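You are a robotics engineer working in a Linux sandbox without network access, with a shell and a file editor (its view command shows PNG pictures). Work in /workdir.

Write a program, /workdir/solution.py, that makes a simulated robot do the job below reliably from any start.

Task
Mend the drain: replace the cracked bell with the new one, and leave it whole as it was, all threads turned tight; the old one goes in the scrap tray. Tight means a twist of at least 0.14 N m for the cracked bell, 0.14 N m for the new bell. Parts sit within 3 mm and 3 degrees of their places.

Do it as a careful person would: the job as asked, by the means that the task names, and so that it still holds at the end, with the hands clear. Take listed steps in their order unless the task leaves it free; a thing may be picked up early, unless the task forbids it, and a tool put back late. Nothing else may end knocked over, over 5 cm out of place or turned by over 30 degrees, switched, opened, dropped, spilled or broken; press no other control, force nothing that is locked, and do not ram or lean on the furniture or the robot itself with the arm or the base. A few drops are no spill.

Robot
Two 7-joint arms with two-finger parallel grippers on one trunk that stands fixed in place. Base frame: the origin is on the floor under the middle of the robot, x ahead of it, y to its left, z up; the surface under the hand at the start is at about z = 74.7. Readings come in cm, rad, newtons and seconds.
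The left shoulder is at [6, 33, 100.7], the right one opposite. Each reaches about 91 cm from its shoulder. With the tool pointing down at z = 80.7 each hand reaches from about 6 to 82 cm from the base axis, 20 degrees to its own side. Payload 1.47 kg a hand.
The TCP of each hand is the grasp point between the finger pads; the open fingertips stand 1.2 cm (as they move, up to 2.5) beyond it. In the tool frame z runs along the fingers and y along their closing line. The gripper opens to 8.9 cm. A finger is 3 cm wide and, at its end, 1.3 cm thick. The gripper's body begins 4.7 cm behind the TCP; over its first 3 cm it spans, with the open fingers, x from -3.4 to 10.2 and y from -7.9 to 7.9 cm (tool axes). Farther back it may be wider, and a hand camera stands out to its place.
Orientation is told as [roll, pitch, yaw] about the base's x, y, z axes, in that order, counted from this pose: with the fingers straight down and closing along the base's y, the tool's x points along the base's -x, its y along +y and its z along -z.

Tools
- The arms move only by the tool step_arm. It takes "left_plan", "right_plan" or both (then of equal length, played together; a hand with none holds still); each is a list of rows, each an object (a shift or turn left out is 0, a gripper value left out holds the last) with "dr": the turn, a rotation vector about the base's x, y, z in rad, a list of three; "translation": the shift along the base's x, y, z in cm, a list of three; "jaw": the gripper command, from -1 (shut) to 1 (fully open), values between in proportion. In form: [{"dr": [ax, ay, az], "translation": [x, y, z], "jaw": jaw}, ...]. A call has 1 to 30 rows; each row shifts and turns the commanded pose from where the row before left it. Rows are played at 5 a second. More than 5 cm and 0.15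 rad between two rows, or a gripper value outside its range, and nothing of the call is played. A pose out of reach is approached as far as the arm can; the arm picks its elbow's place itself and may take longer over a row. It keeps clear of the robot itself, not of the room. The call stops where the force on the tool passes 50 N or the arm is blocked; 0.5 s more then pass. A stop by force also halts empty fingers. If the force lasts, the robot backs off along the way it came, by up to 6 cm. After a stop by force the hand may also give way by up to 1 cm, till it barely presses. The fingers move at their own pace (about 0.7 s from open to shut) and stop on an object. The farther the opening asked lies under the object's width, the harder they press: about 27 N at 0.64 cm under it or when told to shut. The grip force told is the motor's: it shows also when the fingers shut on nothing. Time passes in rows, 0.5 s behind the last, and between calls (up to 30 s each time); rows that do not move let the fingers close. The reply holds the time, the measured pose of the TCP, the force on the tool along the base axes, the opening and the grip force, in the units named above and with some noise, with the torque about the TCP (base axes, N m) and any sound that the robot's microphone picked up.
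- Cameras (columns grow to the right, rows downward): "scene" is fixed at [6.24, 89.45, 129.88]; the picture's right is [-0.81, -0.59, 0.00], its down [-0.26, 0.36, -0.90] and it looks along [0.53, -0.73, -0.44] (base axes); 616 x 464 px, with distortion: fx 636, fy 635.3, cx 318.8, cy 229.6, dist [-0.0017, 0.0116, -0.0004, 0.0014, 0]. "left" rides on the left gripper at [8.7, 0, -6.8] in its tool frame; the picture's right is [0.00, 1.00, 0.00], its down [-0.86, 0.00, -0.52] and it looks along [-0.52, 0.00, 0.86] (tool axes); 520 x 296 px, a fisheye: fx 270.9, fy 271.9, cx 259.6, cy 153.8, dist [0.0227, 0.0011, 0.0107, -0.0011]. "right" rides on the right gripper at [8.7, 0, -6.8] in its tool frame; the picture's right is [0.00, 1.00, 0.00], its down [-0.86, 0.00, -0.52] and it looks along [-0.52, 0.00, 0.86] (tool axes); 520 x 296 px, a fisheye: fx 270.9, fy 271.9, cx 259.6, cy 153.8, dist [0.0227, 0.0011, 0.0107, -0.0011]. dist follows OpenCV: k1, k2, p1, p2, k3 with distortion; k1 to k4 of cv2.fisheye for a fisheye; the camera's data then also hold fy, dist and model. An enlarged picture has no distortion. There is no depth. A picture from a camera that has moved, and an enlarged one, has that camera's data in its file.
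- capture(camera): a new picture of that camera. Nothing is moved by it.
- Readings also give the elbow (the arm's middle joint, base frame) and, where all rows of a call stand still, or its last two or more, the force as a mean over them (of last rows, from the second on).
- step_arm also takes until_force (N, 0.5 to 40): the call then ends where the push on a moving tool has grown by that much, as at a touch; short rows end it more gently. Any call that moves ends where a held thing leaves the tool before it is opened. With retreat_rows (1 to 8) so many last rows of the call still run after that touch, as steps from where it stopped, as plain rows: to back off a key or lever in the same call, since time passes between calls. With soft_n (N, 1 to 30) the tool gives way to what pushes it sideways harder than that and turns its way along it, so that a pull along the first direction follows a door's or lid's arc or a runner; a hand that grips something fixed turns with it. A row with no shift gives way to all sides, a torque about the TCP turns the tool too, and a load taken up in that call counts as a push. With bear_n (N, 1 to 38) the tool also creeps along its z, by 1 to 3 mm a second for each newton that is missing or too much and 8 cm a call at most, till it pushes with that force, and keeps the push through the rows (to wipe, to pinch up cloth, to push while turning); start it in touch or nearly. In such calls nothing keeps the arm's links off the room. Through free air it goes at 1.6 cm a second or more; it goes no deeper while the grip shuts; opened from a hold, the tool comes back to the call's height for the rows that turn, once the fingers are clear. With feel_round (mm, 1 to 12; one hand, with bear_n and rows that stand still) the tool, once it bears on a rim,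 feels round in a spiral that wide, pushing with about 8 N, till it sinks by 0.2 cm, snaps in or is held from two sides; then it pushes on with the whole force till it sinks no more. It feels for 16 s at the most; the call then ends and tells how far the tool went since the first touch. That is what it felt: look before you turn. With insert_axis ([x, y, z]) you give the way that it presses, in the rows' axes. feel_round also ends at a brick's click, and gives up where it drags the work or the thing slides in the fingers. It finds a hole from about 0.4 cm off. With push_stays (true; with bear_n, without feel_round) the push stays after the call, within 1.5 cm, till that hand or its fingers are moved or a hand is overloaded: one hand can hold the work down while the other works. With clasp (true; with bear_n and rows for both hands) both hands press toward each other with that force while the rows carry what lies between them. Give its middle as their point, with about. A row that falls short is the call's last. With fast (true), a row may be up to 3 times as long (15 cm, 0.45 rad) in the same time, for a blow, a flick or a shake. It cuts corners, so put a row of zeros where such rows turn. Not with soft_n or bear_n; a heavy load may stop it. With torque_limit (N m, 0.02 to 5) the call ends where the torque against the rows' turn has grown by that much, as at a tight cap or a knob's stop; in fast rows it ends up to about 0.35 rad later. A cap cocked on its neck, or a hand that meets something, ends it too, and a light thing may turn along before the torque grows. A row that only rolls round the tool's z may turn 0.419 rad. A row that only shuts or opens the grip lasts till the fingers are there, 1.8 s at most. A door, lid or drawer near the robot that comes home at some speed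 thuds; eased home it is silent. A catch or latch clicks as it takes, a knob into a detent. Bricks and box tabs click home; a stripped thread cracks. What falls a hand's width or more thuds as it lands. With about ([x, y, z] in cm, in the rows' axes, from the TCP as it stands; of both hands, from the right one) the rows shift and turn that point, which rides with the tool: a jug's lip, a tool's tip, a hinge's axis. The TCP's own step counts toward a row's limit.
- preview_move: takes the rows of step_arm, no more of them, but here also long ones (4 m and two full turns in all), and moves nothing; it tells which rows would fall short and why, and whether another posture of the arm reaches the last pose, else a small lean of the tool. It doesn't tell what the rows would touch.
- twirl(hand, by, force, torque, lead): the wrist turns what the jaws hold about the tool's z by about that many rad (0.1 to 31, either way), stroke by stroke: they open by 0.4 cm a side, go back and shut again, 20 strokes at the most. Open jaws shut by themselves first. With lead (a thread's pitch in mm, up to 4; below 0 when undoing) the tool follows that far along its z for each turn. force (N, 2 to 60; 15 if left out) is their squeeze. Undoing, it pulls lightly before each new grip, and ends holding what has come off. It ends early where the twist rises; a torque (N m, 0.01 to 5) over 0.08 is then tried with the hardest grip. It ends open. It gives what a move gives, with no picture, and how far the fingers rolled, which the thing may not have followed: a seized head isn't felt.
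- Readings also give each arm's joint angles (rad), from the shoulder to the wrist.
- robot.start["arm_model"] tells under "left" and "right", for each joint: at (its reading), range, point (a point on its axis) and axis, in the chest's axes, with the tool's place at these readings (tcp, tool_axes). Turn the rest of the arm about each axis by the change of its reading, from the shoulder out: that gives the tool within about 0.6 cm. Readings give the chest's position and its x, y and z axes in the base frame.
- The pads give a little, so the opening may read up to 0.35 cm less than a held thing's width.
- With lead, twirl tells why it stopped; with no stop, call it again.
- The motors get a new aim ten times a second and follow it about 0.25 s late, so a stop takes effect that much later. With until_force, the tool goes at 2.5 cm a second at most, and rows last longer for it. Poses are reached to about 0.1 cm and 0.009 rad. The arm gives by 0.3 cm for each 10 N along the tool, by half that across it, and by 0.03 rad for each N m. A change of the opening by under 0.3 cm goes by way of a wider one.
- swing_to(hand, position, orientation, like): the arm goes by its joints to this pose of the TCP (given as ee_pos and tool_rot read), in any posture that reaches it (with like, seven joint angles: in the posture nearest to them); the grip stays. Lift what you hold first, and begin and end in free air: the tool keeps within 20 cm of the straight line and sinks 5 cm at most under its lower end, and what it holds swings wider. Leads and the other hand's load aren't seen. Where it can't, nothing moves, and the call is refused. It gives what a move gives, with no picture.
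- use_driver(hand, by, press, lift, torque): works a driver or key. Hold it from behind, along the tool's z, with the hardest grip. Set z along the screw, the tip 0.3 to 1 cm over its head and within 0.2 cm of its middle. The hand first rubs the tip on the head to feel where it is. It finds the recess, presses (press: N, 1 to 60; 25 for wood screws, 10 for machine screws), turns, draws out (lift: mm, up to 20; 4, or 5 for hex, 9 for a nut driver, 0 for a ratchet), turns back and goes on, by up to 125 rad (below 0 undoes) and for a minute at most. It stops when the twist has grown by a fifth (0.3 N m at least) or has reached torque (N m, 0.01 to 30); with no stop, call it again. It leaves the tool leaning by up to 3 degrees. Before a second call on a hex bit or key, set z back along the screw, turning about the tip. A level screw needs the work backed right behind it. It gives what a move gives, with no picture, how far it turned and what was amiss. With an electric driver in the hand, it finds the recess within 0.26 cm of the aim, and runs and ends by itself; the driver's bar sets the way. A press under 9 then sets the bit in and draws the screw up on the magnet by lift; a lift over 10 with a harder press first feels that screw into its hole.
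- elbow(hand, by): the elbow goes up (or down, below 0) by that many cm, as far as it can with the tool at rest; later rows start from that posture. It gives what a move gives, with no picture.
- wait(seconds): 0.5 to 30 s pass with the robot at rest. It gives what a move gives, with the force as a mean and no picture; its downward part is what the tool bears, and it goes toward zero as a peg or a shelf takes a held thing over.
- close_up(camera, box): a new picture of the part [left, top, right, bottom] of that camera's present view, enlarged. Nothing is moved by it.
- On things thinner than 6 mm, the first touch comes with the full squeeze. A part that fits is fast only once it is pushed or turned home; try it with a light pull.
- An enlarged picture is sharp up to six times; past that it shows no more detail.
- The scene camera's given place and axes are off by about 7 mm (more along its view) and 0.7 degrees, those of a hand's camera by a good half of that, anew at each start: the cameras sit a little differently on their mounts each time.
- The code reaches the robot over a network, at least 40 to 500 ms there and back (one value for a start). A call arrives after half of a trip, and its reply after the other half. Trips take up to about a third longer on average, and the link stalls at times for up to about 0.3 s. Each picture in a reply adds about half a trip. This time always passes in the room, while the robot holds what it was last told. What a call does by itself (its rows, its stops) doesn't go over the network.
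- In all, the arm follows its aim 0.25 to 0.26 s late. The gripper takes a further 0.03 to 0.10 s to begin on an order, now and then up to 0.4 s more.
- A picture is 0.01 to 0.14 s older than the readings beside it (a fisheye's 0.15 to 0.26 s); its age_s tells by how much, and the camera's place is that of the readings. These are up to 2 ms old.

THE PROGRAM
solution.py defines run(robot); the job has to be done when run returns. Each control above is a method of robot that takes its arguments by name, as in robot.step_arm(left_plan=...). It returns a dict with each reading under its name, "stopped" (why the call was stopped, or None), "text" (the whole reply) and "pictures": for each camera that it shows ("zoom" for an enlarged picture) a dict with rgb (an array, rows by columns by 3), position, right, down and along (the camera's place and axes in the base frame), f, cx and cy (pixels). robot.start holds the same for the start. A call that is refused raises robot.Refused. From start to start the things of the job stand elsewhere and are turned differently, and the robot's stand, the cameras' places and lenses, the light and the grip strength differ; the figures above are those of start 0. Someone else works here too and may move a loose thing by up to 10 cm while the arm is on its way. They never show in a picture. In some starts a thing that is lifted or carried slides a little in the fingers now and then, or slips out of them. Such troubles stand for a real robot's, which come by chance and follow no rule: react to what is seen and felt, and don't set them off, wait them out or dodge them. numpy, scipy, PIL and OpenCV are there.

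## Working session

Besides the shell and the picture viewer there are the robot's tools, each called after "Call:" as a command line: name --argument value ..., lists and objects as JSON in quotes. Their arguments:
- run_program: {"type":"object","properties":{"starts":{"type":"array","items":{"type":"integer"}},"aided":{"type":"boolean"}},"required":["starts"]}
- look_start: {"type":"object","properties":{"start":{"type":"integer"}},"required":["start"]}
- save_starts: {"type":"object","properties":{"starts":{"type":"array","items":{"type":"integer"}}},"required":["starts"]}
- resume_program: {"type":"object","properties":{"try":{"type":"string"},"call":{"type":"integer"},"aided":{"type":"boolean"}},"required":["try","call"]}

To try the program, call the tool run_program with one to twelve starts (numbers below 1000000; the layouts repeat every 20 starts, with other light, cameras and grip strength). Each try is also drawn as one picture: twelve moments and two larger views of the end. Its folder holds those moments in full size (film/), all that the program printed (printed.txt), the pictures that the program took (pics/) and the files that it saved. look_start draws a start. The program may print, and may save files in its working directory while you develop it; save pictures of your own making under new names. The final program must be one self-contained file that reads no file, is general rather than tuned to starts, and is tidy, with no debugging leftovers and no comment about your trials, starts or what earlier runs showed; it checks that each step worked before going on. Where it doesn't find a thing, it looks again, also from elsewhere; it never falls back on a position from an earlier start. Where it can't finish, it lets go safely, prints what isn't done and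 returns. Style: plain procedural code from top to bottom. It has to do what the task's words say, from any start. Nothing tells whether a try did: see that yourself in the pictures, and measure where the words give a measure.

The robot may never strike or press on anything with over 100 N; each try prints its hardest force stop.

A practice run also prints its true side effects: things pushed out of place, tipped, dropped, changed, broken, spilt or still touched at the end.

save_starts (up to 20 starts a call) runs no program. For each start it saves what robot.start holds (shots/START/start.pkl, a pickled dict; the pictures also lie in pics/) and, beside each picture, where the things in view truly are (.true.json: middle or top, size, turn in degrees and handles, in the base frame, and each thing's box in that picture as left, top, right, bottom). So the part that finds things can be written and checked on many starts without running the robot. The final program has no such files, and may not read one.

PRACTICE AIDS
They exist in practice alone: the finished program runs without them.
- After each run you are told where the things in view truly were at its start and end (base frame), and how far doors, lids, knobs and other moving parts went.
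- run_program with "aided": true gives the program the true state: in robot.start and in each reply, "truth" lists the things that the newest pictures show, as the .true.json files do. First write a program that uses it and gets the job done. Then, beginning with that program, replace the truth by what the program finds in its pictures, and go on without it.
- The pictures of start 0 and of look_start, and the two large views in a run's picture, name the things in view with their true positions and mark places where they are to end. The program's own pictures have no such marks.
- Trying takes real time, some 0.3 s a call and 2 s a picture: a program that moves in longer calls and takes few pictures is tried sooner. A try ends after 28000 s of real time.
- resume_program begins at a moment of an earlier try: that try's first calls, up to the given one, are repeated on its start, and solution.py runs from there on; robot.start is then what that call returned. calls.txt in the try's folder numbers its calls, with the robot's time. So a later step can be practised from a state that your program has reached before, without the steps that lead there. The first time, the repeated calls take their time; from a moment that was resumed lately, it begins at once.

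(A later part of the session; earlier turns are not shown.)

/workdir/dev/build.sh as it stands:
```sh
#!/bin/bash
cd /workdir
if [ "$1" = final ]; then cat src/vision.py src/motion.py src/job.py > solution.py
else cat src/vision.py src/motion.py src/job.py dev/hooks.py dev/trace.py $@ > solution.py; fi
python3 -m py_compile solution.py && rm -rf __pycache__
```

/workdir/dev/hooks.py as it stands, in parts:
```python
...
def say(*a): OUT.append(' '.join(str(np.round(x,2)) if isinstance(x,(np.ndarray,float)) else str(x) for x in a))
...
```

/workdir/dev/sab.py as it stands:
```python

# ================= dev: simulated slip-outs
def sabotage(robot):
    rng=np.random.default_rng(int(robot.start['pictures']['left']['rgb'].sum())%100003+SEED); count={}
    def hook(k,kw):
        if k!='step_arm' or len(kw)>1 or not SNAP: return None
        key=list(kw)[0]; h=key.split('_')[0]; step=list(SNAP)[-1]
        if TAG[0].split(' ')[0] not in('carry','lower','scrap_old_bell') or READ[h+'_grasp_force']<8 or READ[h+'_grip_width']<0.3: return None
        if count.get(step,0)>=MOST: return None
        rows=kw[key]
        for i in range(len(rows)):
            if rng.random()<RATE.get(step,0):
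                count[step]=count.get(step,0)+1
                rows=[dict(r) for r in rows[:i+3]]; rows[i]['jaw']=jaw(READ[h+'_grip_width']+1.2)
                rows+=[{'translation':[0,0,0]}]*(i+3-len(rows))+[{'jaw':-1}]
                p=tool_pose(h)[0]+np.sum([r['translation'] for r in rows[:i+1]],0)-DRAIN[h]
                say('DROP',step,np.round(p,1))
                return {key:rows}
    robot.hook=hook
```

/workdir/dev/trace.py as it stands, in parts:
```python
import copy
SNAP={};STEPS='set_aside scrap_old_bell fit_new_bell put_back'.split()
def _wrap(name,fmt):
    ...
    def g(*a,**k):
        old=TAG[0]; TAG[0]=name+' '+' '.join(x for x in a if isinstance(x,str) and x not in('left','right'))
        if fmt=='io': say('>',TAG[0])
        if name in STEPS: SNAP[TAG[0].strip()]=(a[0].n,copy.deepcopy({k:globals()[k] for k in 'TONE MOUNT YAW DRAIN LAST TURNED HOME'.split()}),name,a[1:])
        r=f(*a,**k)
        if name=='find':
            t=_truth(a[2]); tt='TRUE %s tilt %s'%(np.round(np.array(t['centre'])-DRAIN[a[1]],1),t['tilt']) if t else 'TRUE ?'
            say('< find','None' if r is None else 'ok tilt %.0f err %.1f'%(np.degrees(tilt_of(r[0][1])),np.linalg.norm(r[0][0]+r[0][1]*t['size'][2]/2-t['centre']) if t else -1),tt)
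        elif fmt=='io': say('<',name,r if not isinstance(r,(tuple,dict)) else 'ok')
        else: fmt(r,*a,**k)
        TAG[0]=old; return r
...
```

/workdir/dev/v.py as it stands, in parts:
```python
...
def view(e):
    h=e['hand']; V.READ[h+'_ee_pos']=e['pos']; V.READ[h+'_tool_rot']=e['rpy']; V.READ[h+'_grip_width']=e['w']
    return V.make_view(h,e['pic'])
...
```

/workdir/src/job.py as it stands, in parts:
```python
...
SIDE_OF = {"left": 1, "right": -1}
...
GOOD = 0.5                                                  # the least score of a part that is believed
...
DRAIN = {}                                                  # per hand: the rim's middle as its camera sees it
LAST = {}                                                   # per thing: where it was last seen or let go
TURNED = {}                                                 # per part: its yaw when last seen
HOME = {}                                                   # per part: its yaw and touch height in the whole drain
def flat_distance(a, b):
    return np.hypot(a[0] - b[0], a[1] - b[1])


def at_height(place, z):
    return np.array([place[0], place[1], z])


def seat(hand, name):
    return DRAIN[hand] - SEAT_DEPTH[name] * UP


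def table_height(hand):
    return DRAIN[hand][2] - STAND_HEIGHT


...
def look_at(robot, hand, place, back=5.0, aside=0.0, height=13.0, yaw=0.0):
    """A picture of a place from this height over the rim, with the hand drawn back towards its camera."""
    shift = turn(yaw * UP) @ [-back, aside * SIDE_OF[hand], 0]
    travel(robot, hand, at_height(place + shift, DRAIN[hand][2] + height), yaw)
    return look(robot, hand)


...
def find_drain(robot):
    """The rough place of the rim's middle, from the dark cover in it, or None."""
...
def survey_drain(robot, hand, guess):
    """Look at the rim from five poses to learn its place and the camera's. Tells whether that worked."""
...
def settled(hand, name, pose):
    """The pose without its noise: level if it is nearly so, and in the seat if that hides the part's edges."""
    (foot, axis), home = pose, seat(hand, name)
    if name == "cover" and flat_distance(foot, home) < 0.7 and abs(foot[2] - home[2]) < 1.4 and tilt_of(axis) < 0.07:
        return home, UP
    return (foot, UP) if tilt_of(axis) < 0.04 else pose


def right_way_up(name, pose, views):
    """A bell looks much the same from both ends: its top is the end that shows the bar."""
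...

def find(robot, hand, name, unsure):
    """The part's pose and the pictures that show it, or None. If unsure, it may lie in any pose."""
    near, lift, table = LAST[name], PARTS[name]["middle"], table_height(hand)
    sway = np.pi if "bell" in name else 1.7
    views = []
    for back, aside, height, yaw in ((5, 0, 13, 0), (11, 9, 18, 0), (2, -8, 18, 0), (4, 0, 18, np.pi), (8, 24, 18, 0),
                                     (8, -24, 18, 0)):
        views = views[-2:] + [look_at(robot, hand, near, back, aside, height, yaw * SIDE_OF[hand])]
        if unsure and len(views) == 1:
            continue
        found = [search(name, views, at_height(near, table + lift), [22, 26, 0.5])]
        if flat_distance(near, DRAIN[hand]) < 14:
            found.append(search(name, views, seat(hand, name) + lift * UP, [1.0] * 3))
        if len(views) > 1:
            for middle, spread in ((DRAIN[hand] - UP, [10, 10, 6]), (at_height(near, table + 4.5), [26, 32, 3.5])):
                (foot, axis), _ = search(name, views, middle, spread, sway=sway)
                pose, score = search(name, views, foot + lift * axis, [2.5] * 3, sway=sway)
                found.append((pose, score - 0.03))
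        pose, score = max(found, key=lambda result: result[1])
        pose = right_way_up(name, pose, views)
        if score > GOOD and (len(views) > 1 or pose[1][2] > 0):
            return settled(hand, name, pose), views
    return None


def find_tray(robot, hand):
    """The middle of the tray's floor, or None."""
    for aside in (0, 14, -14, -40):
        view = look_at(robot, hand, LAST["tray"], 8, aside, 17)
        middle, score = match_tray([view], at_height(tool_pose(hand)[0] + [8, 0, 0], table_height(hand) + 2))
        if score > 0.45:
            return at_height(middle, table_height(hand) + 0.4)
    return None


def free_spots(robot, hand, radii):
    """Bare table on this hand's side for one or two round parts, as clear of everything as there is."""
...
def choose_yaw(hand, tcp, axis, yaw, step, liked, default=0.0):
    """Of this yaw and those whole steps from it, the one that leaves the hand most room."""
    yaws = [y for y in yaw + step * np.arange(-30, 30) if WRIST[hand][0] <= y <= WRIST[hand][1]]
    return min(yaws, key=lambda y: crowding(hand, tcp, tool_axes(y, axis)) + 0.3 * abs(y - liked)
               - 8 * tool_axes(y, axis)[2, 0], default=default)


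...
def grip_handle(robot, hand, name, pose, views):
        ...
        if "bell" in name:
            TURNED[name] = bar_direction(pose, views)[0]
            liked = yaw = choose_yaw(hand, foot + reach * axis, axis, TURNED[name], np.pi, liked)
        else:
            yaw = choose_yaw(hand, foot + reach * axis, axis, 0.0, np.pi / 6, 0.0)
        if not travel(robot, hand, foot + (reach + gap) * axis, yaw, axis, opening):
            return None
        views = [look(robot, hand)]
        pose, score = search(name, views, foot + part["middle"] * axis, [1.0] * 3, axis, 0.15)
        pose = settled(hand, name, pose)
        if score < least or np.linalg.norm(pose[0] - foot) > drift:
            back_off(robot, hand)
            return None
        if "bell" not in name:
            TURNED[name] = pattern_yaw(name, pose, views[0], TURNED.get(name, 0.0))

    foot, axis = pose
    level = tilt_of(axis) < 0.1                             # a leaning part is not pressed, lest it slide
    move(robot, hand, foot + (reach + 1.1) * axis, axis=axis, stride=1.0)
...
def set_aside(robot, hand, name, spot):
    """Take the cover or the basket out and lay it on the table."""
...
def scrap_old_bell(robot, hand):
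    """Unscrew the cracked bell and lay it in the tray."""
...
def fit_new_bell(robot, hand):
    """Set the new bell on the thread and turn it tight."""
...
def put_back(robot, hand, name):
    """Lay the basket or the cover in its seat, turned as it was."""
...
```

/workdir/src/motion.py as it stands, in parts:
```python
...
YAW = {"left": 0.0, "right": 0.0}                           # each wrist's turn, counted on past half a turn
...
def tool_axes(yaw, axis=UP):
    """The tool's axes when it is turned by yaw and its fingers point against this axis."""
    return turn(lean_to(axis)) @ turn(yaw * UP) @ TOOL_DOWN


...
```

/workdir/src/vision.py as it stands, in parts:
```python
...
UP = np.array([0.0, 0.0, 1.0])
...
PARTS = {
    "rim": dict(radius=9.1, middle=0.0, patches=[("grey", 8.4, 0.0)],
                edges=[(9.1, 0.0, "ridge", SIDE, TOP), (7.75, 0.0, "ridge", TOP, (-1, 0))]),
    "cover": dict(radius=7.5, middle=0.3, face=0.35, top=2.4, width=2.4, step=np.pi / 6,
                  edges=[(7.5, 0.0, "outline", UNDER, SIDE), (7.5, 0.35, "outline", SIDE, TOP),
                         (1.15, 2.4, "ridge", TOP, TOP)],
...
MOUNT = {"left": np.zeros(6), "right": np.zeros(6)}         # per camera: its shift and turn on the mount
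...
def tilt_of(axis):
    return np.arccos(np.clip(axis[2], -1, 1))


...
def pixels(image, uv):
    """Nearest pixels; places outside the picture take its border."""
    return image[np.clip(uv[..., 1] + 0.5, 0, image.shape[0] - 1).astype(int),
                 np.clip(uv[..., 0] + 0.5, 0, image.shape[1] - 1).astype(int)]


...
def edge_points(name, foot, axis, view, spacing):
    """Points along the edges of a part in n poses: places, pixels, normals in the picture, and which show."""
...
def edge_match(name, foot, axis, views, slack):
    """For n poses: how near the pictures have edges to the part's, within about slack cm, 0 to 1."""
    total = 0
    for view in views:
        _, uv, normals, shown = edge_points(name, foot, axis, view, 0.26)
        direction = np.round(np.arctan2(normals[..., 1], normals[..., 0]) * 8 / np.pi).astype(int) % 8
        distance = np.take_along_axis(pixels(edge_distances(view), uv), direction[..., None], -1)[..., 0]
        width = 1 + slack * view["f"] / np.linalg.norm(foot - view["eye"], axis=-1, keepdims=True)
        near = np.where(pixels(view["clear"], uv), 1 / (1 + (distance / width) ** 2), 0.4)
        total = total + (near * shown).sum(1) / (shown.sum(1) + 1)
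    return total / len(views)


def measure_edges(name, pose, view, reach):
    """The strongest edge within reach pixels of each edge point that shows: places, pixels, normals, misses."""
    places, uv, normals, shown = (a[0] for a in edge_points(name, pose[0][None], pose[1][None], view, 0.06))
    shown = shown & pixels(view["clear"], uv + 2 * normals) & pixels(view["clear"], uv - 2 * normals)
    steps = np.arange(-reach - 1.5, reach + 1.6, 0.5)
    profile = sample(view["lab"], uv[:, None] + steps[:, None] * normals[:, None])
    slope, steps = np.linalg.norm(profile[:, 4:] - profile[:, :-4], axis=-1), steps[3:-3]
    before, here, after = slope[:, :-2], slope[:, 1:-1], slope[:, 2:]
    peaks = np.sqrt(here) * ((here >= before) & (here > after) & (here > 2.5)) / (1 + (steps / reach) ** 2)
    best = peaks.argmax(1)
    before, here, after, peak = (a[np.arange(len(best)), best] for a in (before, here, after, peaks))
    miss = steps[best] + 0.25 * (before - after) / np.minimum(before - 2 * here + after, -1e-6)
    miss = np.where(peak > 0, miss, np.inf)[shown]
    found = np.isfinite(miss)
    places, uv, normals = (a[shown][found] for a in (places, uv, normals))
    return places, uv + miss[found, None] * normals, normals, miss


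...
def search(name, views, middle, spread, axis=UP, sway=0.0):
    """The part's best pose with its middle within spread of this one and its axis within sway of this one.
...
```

```bash
cd /workdir && python3 - <<'E'
v=open('src/vision.py').read()
v=v.replace('''    """The strongest edge within reach pixels of each edge point that shows: places, pixels, normals, misses."""
    places, uv, normals, shown = (a[0] for a in edge_points(name, pose[0][None], pose[1][None], view, 0.06))
    shown = shown & pixels''','''    """The strongest edge within reach pixels of each edge point that shows: places, pixels, normals, misses.

    A point without an edge misses by infinity, and so do hidden points beyond two in five.
    """
    places, uv, normals, shown = (a[0] for a in edge_points(name, pose[0][None], pose[1][None], view, 0.06))
    wanted = int(0.6 * shown.sum())
    shown = shown & pixels''')
v=v.replace('''    return places, uv + miss[found, None] * normals, normals, miss
''','''    return places, uv + miss[found, None] * normals, normals, np.r_[miss, [np.inf] * (wanted - len(miss))]
''')
v=v.replace('np.where(pixels(view["clear"], uv), 1 / (1 + (distance / width) ** 2), 0.4)','np.where(pixels(view["clear"], uv), 1 / (1 + (distance / width) ** 2), 0.35)')
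open('src/vision.py','w').write(v)
j=open('src/job.py').read()
j=j.replace('''               - 8 * tool_axes(y, axis)[2, 0], default=default)''','''               - 8 * np.sin(tilt_of(axis)) * tool_axes(y, axis)[2, 0], default=default)''')
j=j.replace('''[1.0] * 3, axis, 0.15)
        pose = settled(hand, name, pose)
        if score < least''','''[1.0] * 3, axis, 0.15 if tilt_of(axis) else 0.0)
        pose = settled(hand, name, pose)
        if score < least''')
a=j.index('def find(robot'); b=j.index('def find_tray')
j=j[:a]+'''def best_pose(hand, name, views, near):
    """The part's likeliest pose and its score: level on the table, in its seat or, given two views, any way at all."""
    lift, table = PARTS[name]["middle"], table_height(hand)
    sway = np.pi if "bell" in name else 1.7
    found = [search(name, views, at_height(near, table + lift), [22, 26, 0.5]),
             search(name, views, seat(hand, name) + lift * UP, [1.0] * 3)]
    if len(views) > 1:
        for middle, spread in ((DRAIN[hand] - UP, [10, 10, 6]), (at_height(near, table + 4.5), [24, 28, 3.5])):
            (foot, axis), _ = search(name, views, middle, spread, sway=sway)
            pose, score = search(name, views, foot + lift * axis, [2.5] * 3, sway=sway)
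            found.append((pose, score - 0.03))
    pose, score = max(found, key=lambda result: result[1])
    return settled(hand, name, right_way_up(name, pose, views)), score


def find(robot, hand, name, unsure):
    """The part's pose and the pictures that show it, or None. It is sought where it was last, then all round.

    A part that should be standing level is believed from one picture; any other needs two that aim at it.
    """
    drain, side = DRAIN[hand], SIDE_OF[hand]
    for near in (LAST[name], drain + [-4, 22 * side, 0], drain, drain + [-4, 42 * side, 0], drain + [14, 20 * side, 0]):
        for _ in range(2):
            views = [look_at(robot, hand, near)]
            if not unsure:
                pose, score = best_pose(hand, name, views, near)
                if score > GOOD and pose[1][2] > 0:
                    return pose, views
                unsure = True
            outward = -1 if (near - drain)[1] * side < -5 else 1
            views.append(look_at(robot, hand, near, 9, 9 * outward, 16))
            pose, score = best_pose(hand, name, views, near)
            if score > GOOD and flat_distance(pose[0], near) < 12:
                return pose, views
            if score < GOOD - 0.2 or flat_distance(pose[0], near) < 3:
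                break
            near = pose[0]
    return None


'''+j[b:]
open('src/job.py','w').write(j)
E
cat > dev/loop.py <<'E'

# ================= dev: repeat the steps
def mend(robot):
    guess=find_drain(robot); survey_drain(robot,'left',guess)
    for name in ("cover", "basket", "cracked bell"): LAST[name] = seat("left", name)
    spots = free_spots(robot, "left", [7.5,7.0]); keep=dict(RATE)
    for name,spot,n in (('cover',spots[0],CYCLES[0]),('basket',spots[1],CYCLES[1])):
        RATE.update(keep)
        for _ in range(n):
            if not(set_aside(robot,'left',name,spot) and put_back(robot,'left',name)): break
        RATE.clear()
        if not set_aside(robot,'left',name,spot) and flat_distance(LAST[name],DRAIN['left'])<11: return name
    if not CYCLES[2]: return
    RATE.update(keep)
    LAST["tray"] = LAST["new bell"] = DRAIN["left"] + [-6, -23, 0]; DRAIN["right"] = DRAIN["left"]
    LAST["tray"] = find_tray(robot, "right"); survey_drain(robot, "right", DRAIN["left"])
    if not scrap_old_bell(robot,'right') and flat_distance(LAST['cracked bell'],DRAIN['left'])<11: return 'scrap'
    for _ in range(CYCLES[2]):
        if not fit_new_bell(robot,'right'): return 'fit'
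        if not set_aside(robot,'right','new bell',LAST['bare table']): return 'aside'
E
python3 - <<'E'
t=open('/workdir/dev/trace.py').read()
t=t.replace("if name in STEPS: SNAP[TAG[0].strip()]=","if name in STEPS: STEP[:]=[TAG[0].strip(),0]; SNAP[TAG[0].strip()]=").replace("SNAP={};","STEP=['',0];SNAP={};")
t=t.replace("        r=f(*a,**k)\n","        if name=='find': SNAP[a[0].n]=(a[0].n,copy.deepcopy({k:globals()[k] for k in 'TONE MOUNT YAW DRAIN LAST TURNED HOME'.split()}),*SNAP[STEP[0]][2:]); say(' at call',a[0].n)\n        r=f(*a,**k)\n")
open('/workdir/dev/trace.py','w').write(t)
t=open('/workdir/dev/sab.py').read()
t=t.replace("step=list(SNAP)[-1]","step=STEP[0]").replace("count.get(step,0)>=MOST","STEP[1]>=MOST").replace("count[step]=count.get(step,0)+1","STEP[1]+=1")
open('/workdir/dev/sab.py','w').write(t)
E
cat > /tmp/cfg.py <<'E'
SEED=1;MOST=1;CYCLES=(3,3,4)
RATE={'set_aside cover':.07,'set_aside basket':.07,'scrap_old_bell':.1,'fit_new_bell':.06,'set_aside new bell':.07,'put_back basket':.06,'put_back cover':.06}
E
dev/build.sh dev/sab.py dev/loop.py /tmp/cfg.py
```

```text
(no output)
```

Call:
run_program --starts '[17,18,19,16]' --aided true

```text
start 17: the program ran to its end; ended at 651 s after 349 calls; force stops 0; side effects: none; picture: runs/017_start17/film.png
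truly, at the start (base frame, cm): strainer basket middle [45.0, 15.0, 85.2], turned -90.0 degrees; slotted drain cover middle [45.0, 15.0, 87.9], turned -90.0 degrees; new bell middle [39.1, -8.2, 77.1], turned 115.0 degrees; trap scrap top [56.9, -4.3, 75.1], turned -83.0 degrees; leaflet middle [65.8, 28.9, 88.0], turned -91.0 degrees; scrap tray middle [56.9, -4.3, 76.2], turned -83.0 degrees; round bean tin middle [40.0, 51.0, 75.8], turned -90.0 degrees; brass finial middle [34.5, -33.5, 75.7], turned 90.0 degrees; brass finial middle [41.0, -33.5, 75.7], turned 90.0 degrees; brass finial middle [47.5, -33.5, 75.7], turned 90.0 degrees; brass finial middle [54.0, -33.5, 75.7], turned 90.0 degrees
truly, at the end (base frame, cm): strainer basket middle [45.0, 15.0, 85.2], turned -90.0 degrees; slotted drain cover middle [46.2, 27.8, 82.1], turned -171.0 degrees; new bell middle [39.1, -8.2, 77.1], turned 115.0 degrees; trap scrap top [56.9, -4.3, 75.1], turned -83.0 degrees; leaflet middle [65.8, 28.9, 88.0], turned -91.0 degrees; tower base middle [43.0, -68.0, 76.5], turned -90.0 degrees; scrap tray middle [56.9, -4.3, 76.2], turned -83.0 degrees; coffee chamber middle [45.5, -85.4, 79.8], turned -90.0 degrees; square wooden plate middle [38.5, -46.5, 76.6], turned -90.0 degrees; white filter middle [34.0, -83.5, 77.0], turned -90.0 degrees; shelf rest middle [46.5, -46.5, 75.4], turned -90.0 degrees; short pillar middle [55.4, -84.0, 79.9], turned -90.0 degrees; square wooden plate middle [54.5, -46.5, 76.6], turned -90.0 degrees; long pillar middle [60.6, -84.0, 82.3], turned -90.0 degrees
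truly, parts that move: green gift box right inner wall turns from 90 (shut) to 0 (open) degrees: 0 at the start, 0 to 0 on the way, 0 at the end; green gift box right wall top turns from 90 (shut) to 0 (open) degrees: 0 at the start, 0 to 0 on the way, 0 at the end; green gift box right outer wall turns from 90 (shut) to 0 (open) degrees: -0 at the start, -0 to -0 on the way, -0 at the end; green gift box right back ear turns from 90 (shut) to 0 (open) degrees: 0 at the start, 0 to 0 on the way, 0 at the end; green gift box right lid wing turns from 90 (shut) to 0 (open) degrees: 0 at the start, 0 to 0 on the way, 0 at the end; green gift box right front ear turns from 90 (shut) to 0 (open) degrees: -0 at the start, -0 to -0 on the way, -0 at the end; green gift box back wall turns from 90 (shut) to 0 (open) degrees: -0 at the start, -0 to -0 on the way, -0 at the end
Not done: cover

start 18: the program ran to its end; ended at 2215 s after 1201 calls; force stops 0; side effects: trap bell on the floor; tower leaflet was pushed out of place; trap cover was dropped, not set down; picture: runs/017_start18/film.png
truly, at the start (base frame, cm): strainer basket middle [40.0, 15.0, 85.2], turned -90.0 degrees; slotted drain cover middle [40.0, 15.0, 87.9], turned -90.0 degrees; new bell middle [29.2, -3.0, 77.1], turned -132.0 degrees; trap scrap top [45.1, -9.4, 75.1], turned -93.0 degrees; scrap tray middle [45.1, -9.4, 76.2], turned -93.0 degrees; leaflet middle [62.6, 29.7, 88.0], turned -85.0 degrees; brass finial middle [36.0, -33.5, 75.7], turned 90.0 degrees; brass finial middle [42.5, -33.5, 75.7], turned 90.0 degrees; brass finial middle [29.5, -33.5, 75.7], turned 90.0 degrees; brass finial middle [49.0, -33.5, 75.7], turned 90.0 degrees; round bean tin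 middle [35.0, 51.0, 75.8], turned -90.0 degrees
truly, at the end (base frame, cm): strainer basket middle [28.9, 35.0, 76.0], turned -90.0 degrees; slotted drain cover middle [43.3, 42.4, 75.9], turned -91.0 degrees; new bell middle [-97.0, -233.1, 3.7], turned -105.0 degrees; cracked bell middle [45.6, -9.6, 77.5], turned -180.0 degrees; trap scrap top [45.1, -9.4, 75.1], turned -93.0 degrees; round bean tin middle [35.0, 51.0, 75.8], turned -90.0 degrees; green gift box right front ear middle [28.3, 70.7, 74.8], turned to -0.0 degrees (shut 90.0, open 0.0); green gift box right outer wall middle [37.0, 69.7, 74.8], turned to -0.0 degrees (shut 90.0, open 0.0); green gift box right wall top middle [37.0, 66.3, 74.8], turned to 0.0 degrees (shut 90.0, open 0.0); green gift box right inner wall middle [37.0, 62.9, 74.8], turned to 0.0 degrees (shut 90.0, open 0.0); green gift box right back ear middle [45.6, 70.7, 74.8], turned to 0.0 degrees (shut 90.0, open 0.0); green gift box front wall middle [28.2, 82.0, 74.8], turned to 0.0 degrees (shut 90.0, open 0.0); green gift box middle [37.0, 82.0, 74.8], turned -90.0 degrees; green gift box back wall middle [45.8, 82.0, 74.8], turned to -0.0 degrees (shut 90.0, open 0.0); leaflet middle [62.6, 29.7, 88.0], turned -85.0 degrees; green gift box right lid wing middle [54.6, 71.4, 74.8], turned to 0.0 degrees (shut 90.0, open 0.0)
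truly, parts that move: green gift box right inner wall turns from 90 (shut) to 0 (open) degrees: 0 at the start, 0 to 0 on the way, 0 at the end; green gift box right wall top turns from 90 (shut) to 0 (open) degrees: 0 at the start, 0 to 0 on the way, 0 at the end; green gift box right outer wall turns from 90 (shut) to 0 (open) degrees: -0 at the start, -0 to -0 on the way, -0 at the end; green gift box right back ear turns from 90 (shut) to 0 (open) degrees: 0 at the start, 0 to 0 on the way, 0 at the end; green gift box right front ear turns from 90 (shut) to 0 (open) degrees: -0 at the start, -0 to -0 on the way, -0 at the end; green gift box right lid wing turns from 90 (shut) to 0 (open) degrees: 0 at the start, 0 to 0 on the way, 0 at the end; green gift box front wall turns from 90 (shut) to 0 (open) degrees: 0 at the start, 0 to 0 on the way, 0 at the end; green gift box back wall turns from 90 (shut) to 0 (open) degrees: -0 at the start, -0 to -0 on the way, -0 at the end
Not done: fit

start 19: the program ran to its end; ended at 1973 s after 1002 calls; force stops 1, the hardest at 50 N; side effects: none; picture: runs/017_start19/film.png
truly, at the start (base frame, cm): strainer basket middle [40.0, 10.0, 85.2], turned -90.0 degrees; slotted drain cover middle [40.0, 10.0, 87.9], turned -90.0 degrees; new bell middle [33.7, -12.8, 77.1], turned -172.0 degrees; trap scrap top [57.0, -11.0, 75.1], turned -117.0 degrees; scrap tray middle [57.0, -11.0, 76.2], turned -117.0 degrees; leaflet middle [68.8, 29.0, 88.0], turned -105.0 degrees; brass finial middle [42.5, -38.5, 75.7], turned 90.0 degrees; brass finial middle [36.0, -38.5, 75.7], turned 90.0 degrees; brass finial middle [49.0, -38.5, 75.7], turned 90.0 degrees; brass finial middle [29.5,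 -38.5, 75.7], turned 90.0 degrees; round bean tin middle [35.0, 46.0, 75.8], turned -90.0 degrees; square wooden plate middle [49.5, -51.5, 76.6], turned -90.0 degrees
truly, at the end (base frame, cm): 
truly, parts that move: green gift box right inner wall turns from 90 (shut) to 0 (open) degrees: 0 at the start, 0 to 0 on the way, 0 at the end; green gift box right wall top turns from 90 (shut) to 0 (open) degrees: 0 at the start, 0 to 0 on the way, 0 at the end; green gift box right outer wall turns from 90 (shut) to 0 (open) degrees: -0 at the start, -0 to -0 on the way, -0 at the end; green gift box right back ear turns from 90 (shut) to 0 (open) degrees: 0 at the start, 0 to 0 on the way, 0 at the end; green gift box right lid wing turns from 90 (shut) to 0 (open) degrees: 0 at the start, 0 to 0 on the way, 0 at the end; green gift box right front ear turns from 90 (shut) to 0 (open) degrees: -0 at the start, -0 to -0 on the way, -0 at the end; green gift box back wall turns from 90 (shut) to 0 (open) degrees: -0 at the start, -0 to -0 on the way, -0 at the end; green gift box lid turns from 90 (shut) to 0 (open) degrees: -0 at the start, -0 to -0 on the way, -0 at the end
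Not done: aside

start 16: the program ran to its end; ended at 1434 s after 890 calls; force stops 0; side effects: trap cover was dropped, not set down; trap basket was dropped, not set down; picture: runs/017_start16/film.png
truly, at the start (base frame, cm): strainer basket middle [45.0, 15.0, 85.2], turned -90.0 degrees; slotted drain cover middle [45.0, 15.0, 87.9], turned -90.0 degrees; new bell middle [35.5, -7.0, 77.1], turned -28.0 degrees; trap scrap top [51.3, -10.8, 75.1], turned -91.0 degrees; scrap tray middle [51.3, -10.8, 76.2], turned -91.0 degrees; brass finial middle [41.0, -33.5, 75.7], turned 90.0 degrees; brass finial middle [34.5, -33.5, 75.7], turned 90.0 degrees
truly, at the end (base frame, cm): strainer basket middle [34.9, 36.0, 76.0], turned -90.0 degrees; slotted drain cover middle [50.0, 43.0, 75.9], turned -90.0 degrees; new bell middle [45.3, 13.9, 83.3], turned -149.0 degrees; cracked bell middle [51.5, -10.9, 77.5], turned -180.0 degrees; trap scrap top [51.3, -10.8, 75.1], turned -91.0 degrees; round bean tin middle [40.0, 51.0, 75.8], turned -90.0 degrees; green gift box right inner wall middle [42.0, 62.9, 74.8], turned to 0.0 degrees (shut 90.0, open 0.0); green gift box right wall top middle [42.0, 66.3, 74.8], turned to 0.0 degrees (shut 90.0, open 0.0); leaflet middle [70.7, 30.7, 88.0], turned -81.0 degrees; green gift box right outer wall middle [42.0, 69.7, 74.8], turned to -0.0 degrees (shut 90.0, open 0.0); green gift box right front ear middle [33.3, 70.7, 74.8], turned to -0.0 degrees (shut 90.0, open 0.0); scrap tray middle [51.3, -10.8, 76.2], turned -91.0 degrees; green gift box right back ear middle [50.6, 70.7, 74.8], turned to 0.0 degrees (shut 90.0, open 0.0); green gift box right lid wing middle [59.6, 71.4,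 74.8], turned to 0.0 degrees (shut 90.0, open 0.0)
truly, parts that move: green gift box right inner wall turns from 90 (shut) to 0 (open) degrees: 0 at the start, 0 to 0 on the way, 0 at the end; green gift box right wall top turns from 90 (shut) to 0 (open) degrees: 0 at the start, 0 to 0 on the way, 0 at the end; green gift box right outer wall turns from 90 (shut) to 0 (open) degrees: -0 at the start, -0 to -0 on the way, -0 at the end; green gift box right back ear turns from 90 (shut) to 0 (open) degrees: 0 at the start, 0 to 0 on the way, 0 at the end; green gift box right lid wing turns from 90 (shut) to 0 (open) degrees: 0 at the start, 0 to 0 on the way, 0 at the end; green gift box right front ear turns from 90 (shut) to 0 (open) degrees: -0 at the start, -0 to -0 on the way, -0 at the end; green gift box back wall turns from 90 (shut) to 0 (open) degrees: -0 at the start, -0 to -0 on the way, -0 at the end
Not done: fit
```

```bash
cd /workdir; python3 dev/sum.py 017 | grep -v '^   ' | sed 's/ |/\n  |/g'
```

```text
017_start16 Not done: fit
  |cover h DROP[ 0.2 -0.  3.6] {t0 e0.1 T [0.1 0. 0.3] t0} h
  |cover h DROP[ 4.9 28. -8.1] {t0 e0.1 T [ 5.1 28. -11.7] t0} h
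  |cover h DROP[ 4.9 28.1 1.2] lower=X {t0 e0.1 T [ 5.3 28.1 -11.7] t0}
  |cover h DROP[ 5.4 28.1 -8.1] {t0 e0.1 T [ 5.4 28.1 -11.7] t0} h
  |cover h
  |cover h DROP[ 4.7 25.7 5. ] {t0 e0.1 T [ 5. 27.2 -11.7] t0} h
  |cover h
  |baske h
  |baske h
  |baske h DROP[-9.7 21.1 3.2] lower=X {t0 e0.1 T [ -9.8 21.1 -11.6] t0}
  |baske h
  |baske h
  |baske h DROP[-10.  21.1  3.1] {t0 e0.1 T [ -9.8 21.2 -11.6] t0} grip_handle=X {t0 e0.1 T [ -8.9 24.1 -11.6] t0} h
  |baske h
  |scrap h DROP[-0.2 0.2 4.5] {t0 e0.1 T [ 0.1 -0. -5.9] t0} h unscrew=X h
  |fit_n h DROP[-1.1 -2.2 7.9] {t141 e0.2 T [ 0.4 -1.1 -4.3] t142} grip_body=X {t141 e0.2 T [ 0.4 -1.1 -4.3] t142} grip_body=X {t141 e0.2 T [ 0.4 -1.1 -4.3] t142} grip_body=X {t38 e1.7 T [ 0.4 -1.1 -4.3] t142} grip_handle=X {t141 e0.2 T [ 0.4 -1.1 -4.3] t142} grip_body=X {t38 e1.6 T [ 0.4 -1.1 -4.3] t142} grip_handle=X {t141 e0.1 T [ 0.4 -1.1 -4.3] t142} grip_body=X {t38 e1.6 T [ 0.4 -1.1 -4.3] t142} grip_handle=X {t141 e0.3 T [ 0.4 -1.1 -4.3] t142} grip_body=X {t38 e1.6 T [ 0.4 -1.1 -4.3] t142} grip_handle=X {t141 e0.2 T [ 0.4 -1.1 -4.3] t142} grip_body=X fit_new_bell=X
017_start17 Not done: cover
  |cover h
  |cover h DROP[ 3.1 26.7 1.2] {t0 e0.2 T [ 3.2 26.7 -11.7] t0} h
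  |cover h DROP[1.1 9.8 4.9] {t0 e0.1 T [ 0.4 21.4 -11.7] t0}
  |cover h DROP[ 0.1 11.8 5.1] {t0 e14.1 T [ 1.2 12.7 -5.5] t73} grip_handle=X {t16 e15.2 T [ 1.2 12.7 -5.5] t73} grip_handle=X {t0 e14.1 T [ 1.2 12.7 -5.5] t73} grip_handle=X {t0 e14.1 T [ 1.2 12.7 -5.5] t73} grip_handle=X {t6 e13.7 T [ 1.2 12.7 -5.5] t73} grip_handle=X put_back=X
  |cover {t0 e14.1 T [ 1.2 12.7 -5.5] t73} grip_handle=X {t0 e14.1 T [ 1.2 12.7 -5.5] t73} grip_handle=X {t35 e17.4 T [ 1.2 12.7 -5.5] t73} grip_handle=X {t11 e14.1 T [ 1.2 12.7 -5.5] t73} grip_handle=X {t0 e14.1 T [ 1.2 12.7 -5.5] t73} grip_handle=X {t0 e14.1 T [ 1.2 12.7 -5.5] t73} grip_handle=X set_aside=X
017_start18 Not done: fit
  |cover h DROP[ 1.3 12.2 5. ] {t73 e0.3 T [ 0.8 12.8 -5.4] t73} h
  |cover h DROP[ 3. 24.7 5.2] {t0 e0.2 T [ 3.4 26. -11.7] t0} h 0.76
  |cover h DROP[ 3.3 27.1 3.3] lower=X {t0 e0.2 T [ 3.5 27.2 -11.7] t0}
  |cover h
  |cover h DROP[0.5 4.9 4.9] {t12 e0.1 T [0.2 1.6 0.9] t12} h
  |cover h DROP[ 2.3 19.7 5. ] {t0 e0.1 T [ 2.3 19.8 -11.5] t2} grip_handle=X {t0 e0.1 T [ -4.8 25. -11.7] t0} h SLIP {t3 e0.1 T [ -3.2 18.4 -11.3] t3} h
  |cover h
  |baske h DROP[-1.2 1.9 5.1] {t6 e0.1 T [-0.3 0.4 -2.1] t6} h
  |baske h
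  |baske h
  |baske h SLIP {t0 e0.1 T [-10.9 20.7 -11.6] t0} h h
  |baske h DROP[-5.6 10.  5. ] {t0 e0.1 T [ -5.7 17.6 -11.6] t0}
  |baske h DROP[-1.4 4.3 5. ] {t0 e0.1 T [-2.2 6.4 1.2] t0} h
  |baske h
  |scrap h DROP[0.3 0.1 6.2] {t0 e0.1 T [ 0.1 -0.1 -5.9] t0} h unscrew=X h
  |fit_n h DROP[ -7.5 -12.7  8.1] {t149 e0.2 T [ -9.4 -16.2 -10.5] t149} b 0.48 {t90 e0.1 T [-10.5 -15.8 -9.2] t90} b {t92 e0.2 T [-11.3 -18.6 -9.2] t90} b -1.01 {t0 e0.2 T [-10.5 -17.3 -10.5] t0} h
  |bell h DROP[-11.2 -18.2  0.6] lower=X {t0 e0.3 T [-10.9 -18.1 -10.5] t0}
  |fit_n h DROP[ -6.2 -10.1  7.9] {t119 e263.6 T [-136.9 -248.2 -83.9] t90} grip_body=X {t128 e264.8 T [-136.9 -248.2 -83.9] t90} grip_body=X {t42 e269.6 T [-136.9 -248.2 -83.9] t90} grip_handle=X {t90 e263.0 T [-136.9 -248.2 -83.9] t90} grip_body=X {t67 e270.1 T [-136.9 -248.2 -83.9] t90} grip_body=X {t81 e267.1 T [-136.9 -248.2 -83.9] t90} grip_body=X {t93 e268.0 T [-136.9 -248.2 -83.9] t90} grip_body=X {t52 e270.3 T [-136.9 -248.2 -83.9] t90} grip_handle=X {t115 e303.1 T [-136.9 -248.2 -83.9] t90} grip_body=X {t0 e305.7 T [-136.9 -248.2 -83.9] t90} grip_handle=X {t0 e305.1 T [-136.9 -248.2 -83.9] t90} grip_handle=X fit_new_bell=X
017_start19 Not done: aside
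  |cover h DROP[ 7.2 18.4 5. ] {t71 e0.2 T [ 6.5 13. -5.5] t71} h
  |cover h DROP[ 8.3 21.1 5. ] {t0 e0.1 T [ 8.5 21.7 -11.7] t0} h
  |cover h
  |cover grip_handle=X {t0 e0.1 T [ 11.9 28.4 -11.7] t0} h DROP[ 7.2 17.5 5. ] {t0 e0.1 T [ 8.1 18.8 -11.7] t0} h
  |cover h
  |cover h
  |cover h
  |baske h
  |baske h DROP[-4.3 11.5 5.1] {t0 e0.1 T [ -4.5 17.6 -11.6] t0} h
  |baske h DROP[-0.1 -0.2 1.2] {t0 e0.2 T [-0. -0. -2.4] t0} h
  |baske h
  |baske h DROP[0.1 0.1 3.1] {t0 e0.2 T [-0.1 -0. -2.4] t0} h
  |baske h DROP[-9. 23. -2.4] {t0 e0.1 T [ -9.1 22.7 -11.6] t0} h
  |baske h
  |scrap h DROP[ 17.5 -21.5 -2.5] lower=X {t0 e0.4 T [ 17.4 -21.6 -10. ] t0}
  |fit_n h
  |bell h
  |fit_n h DROP[ -6.3 -22.9 -1.4] {t0 e0.4 T [ -6.5 -22.3 -10.4] t0} h
  |bell h DROP[ -3.8 -13.7  7.9] {t178 e0.4 T [ 4.4 -25.2 -10.4] t175} b -0.59 b -0.47 b -0.68 b -0.63 b -0.64 set_aside=X
```

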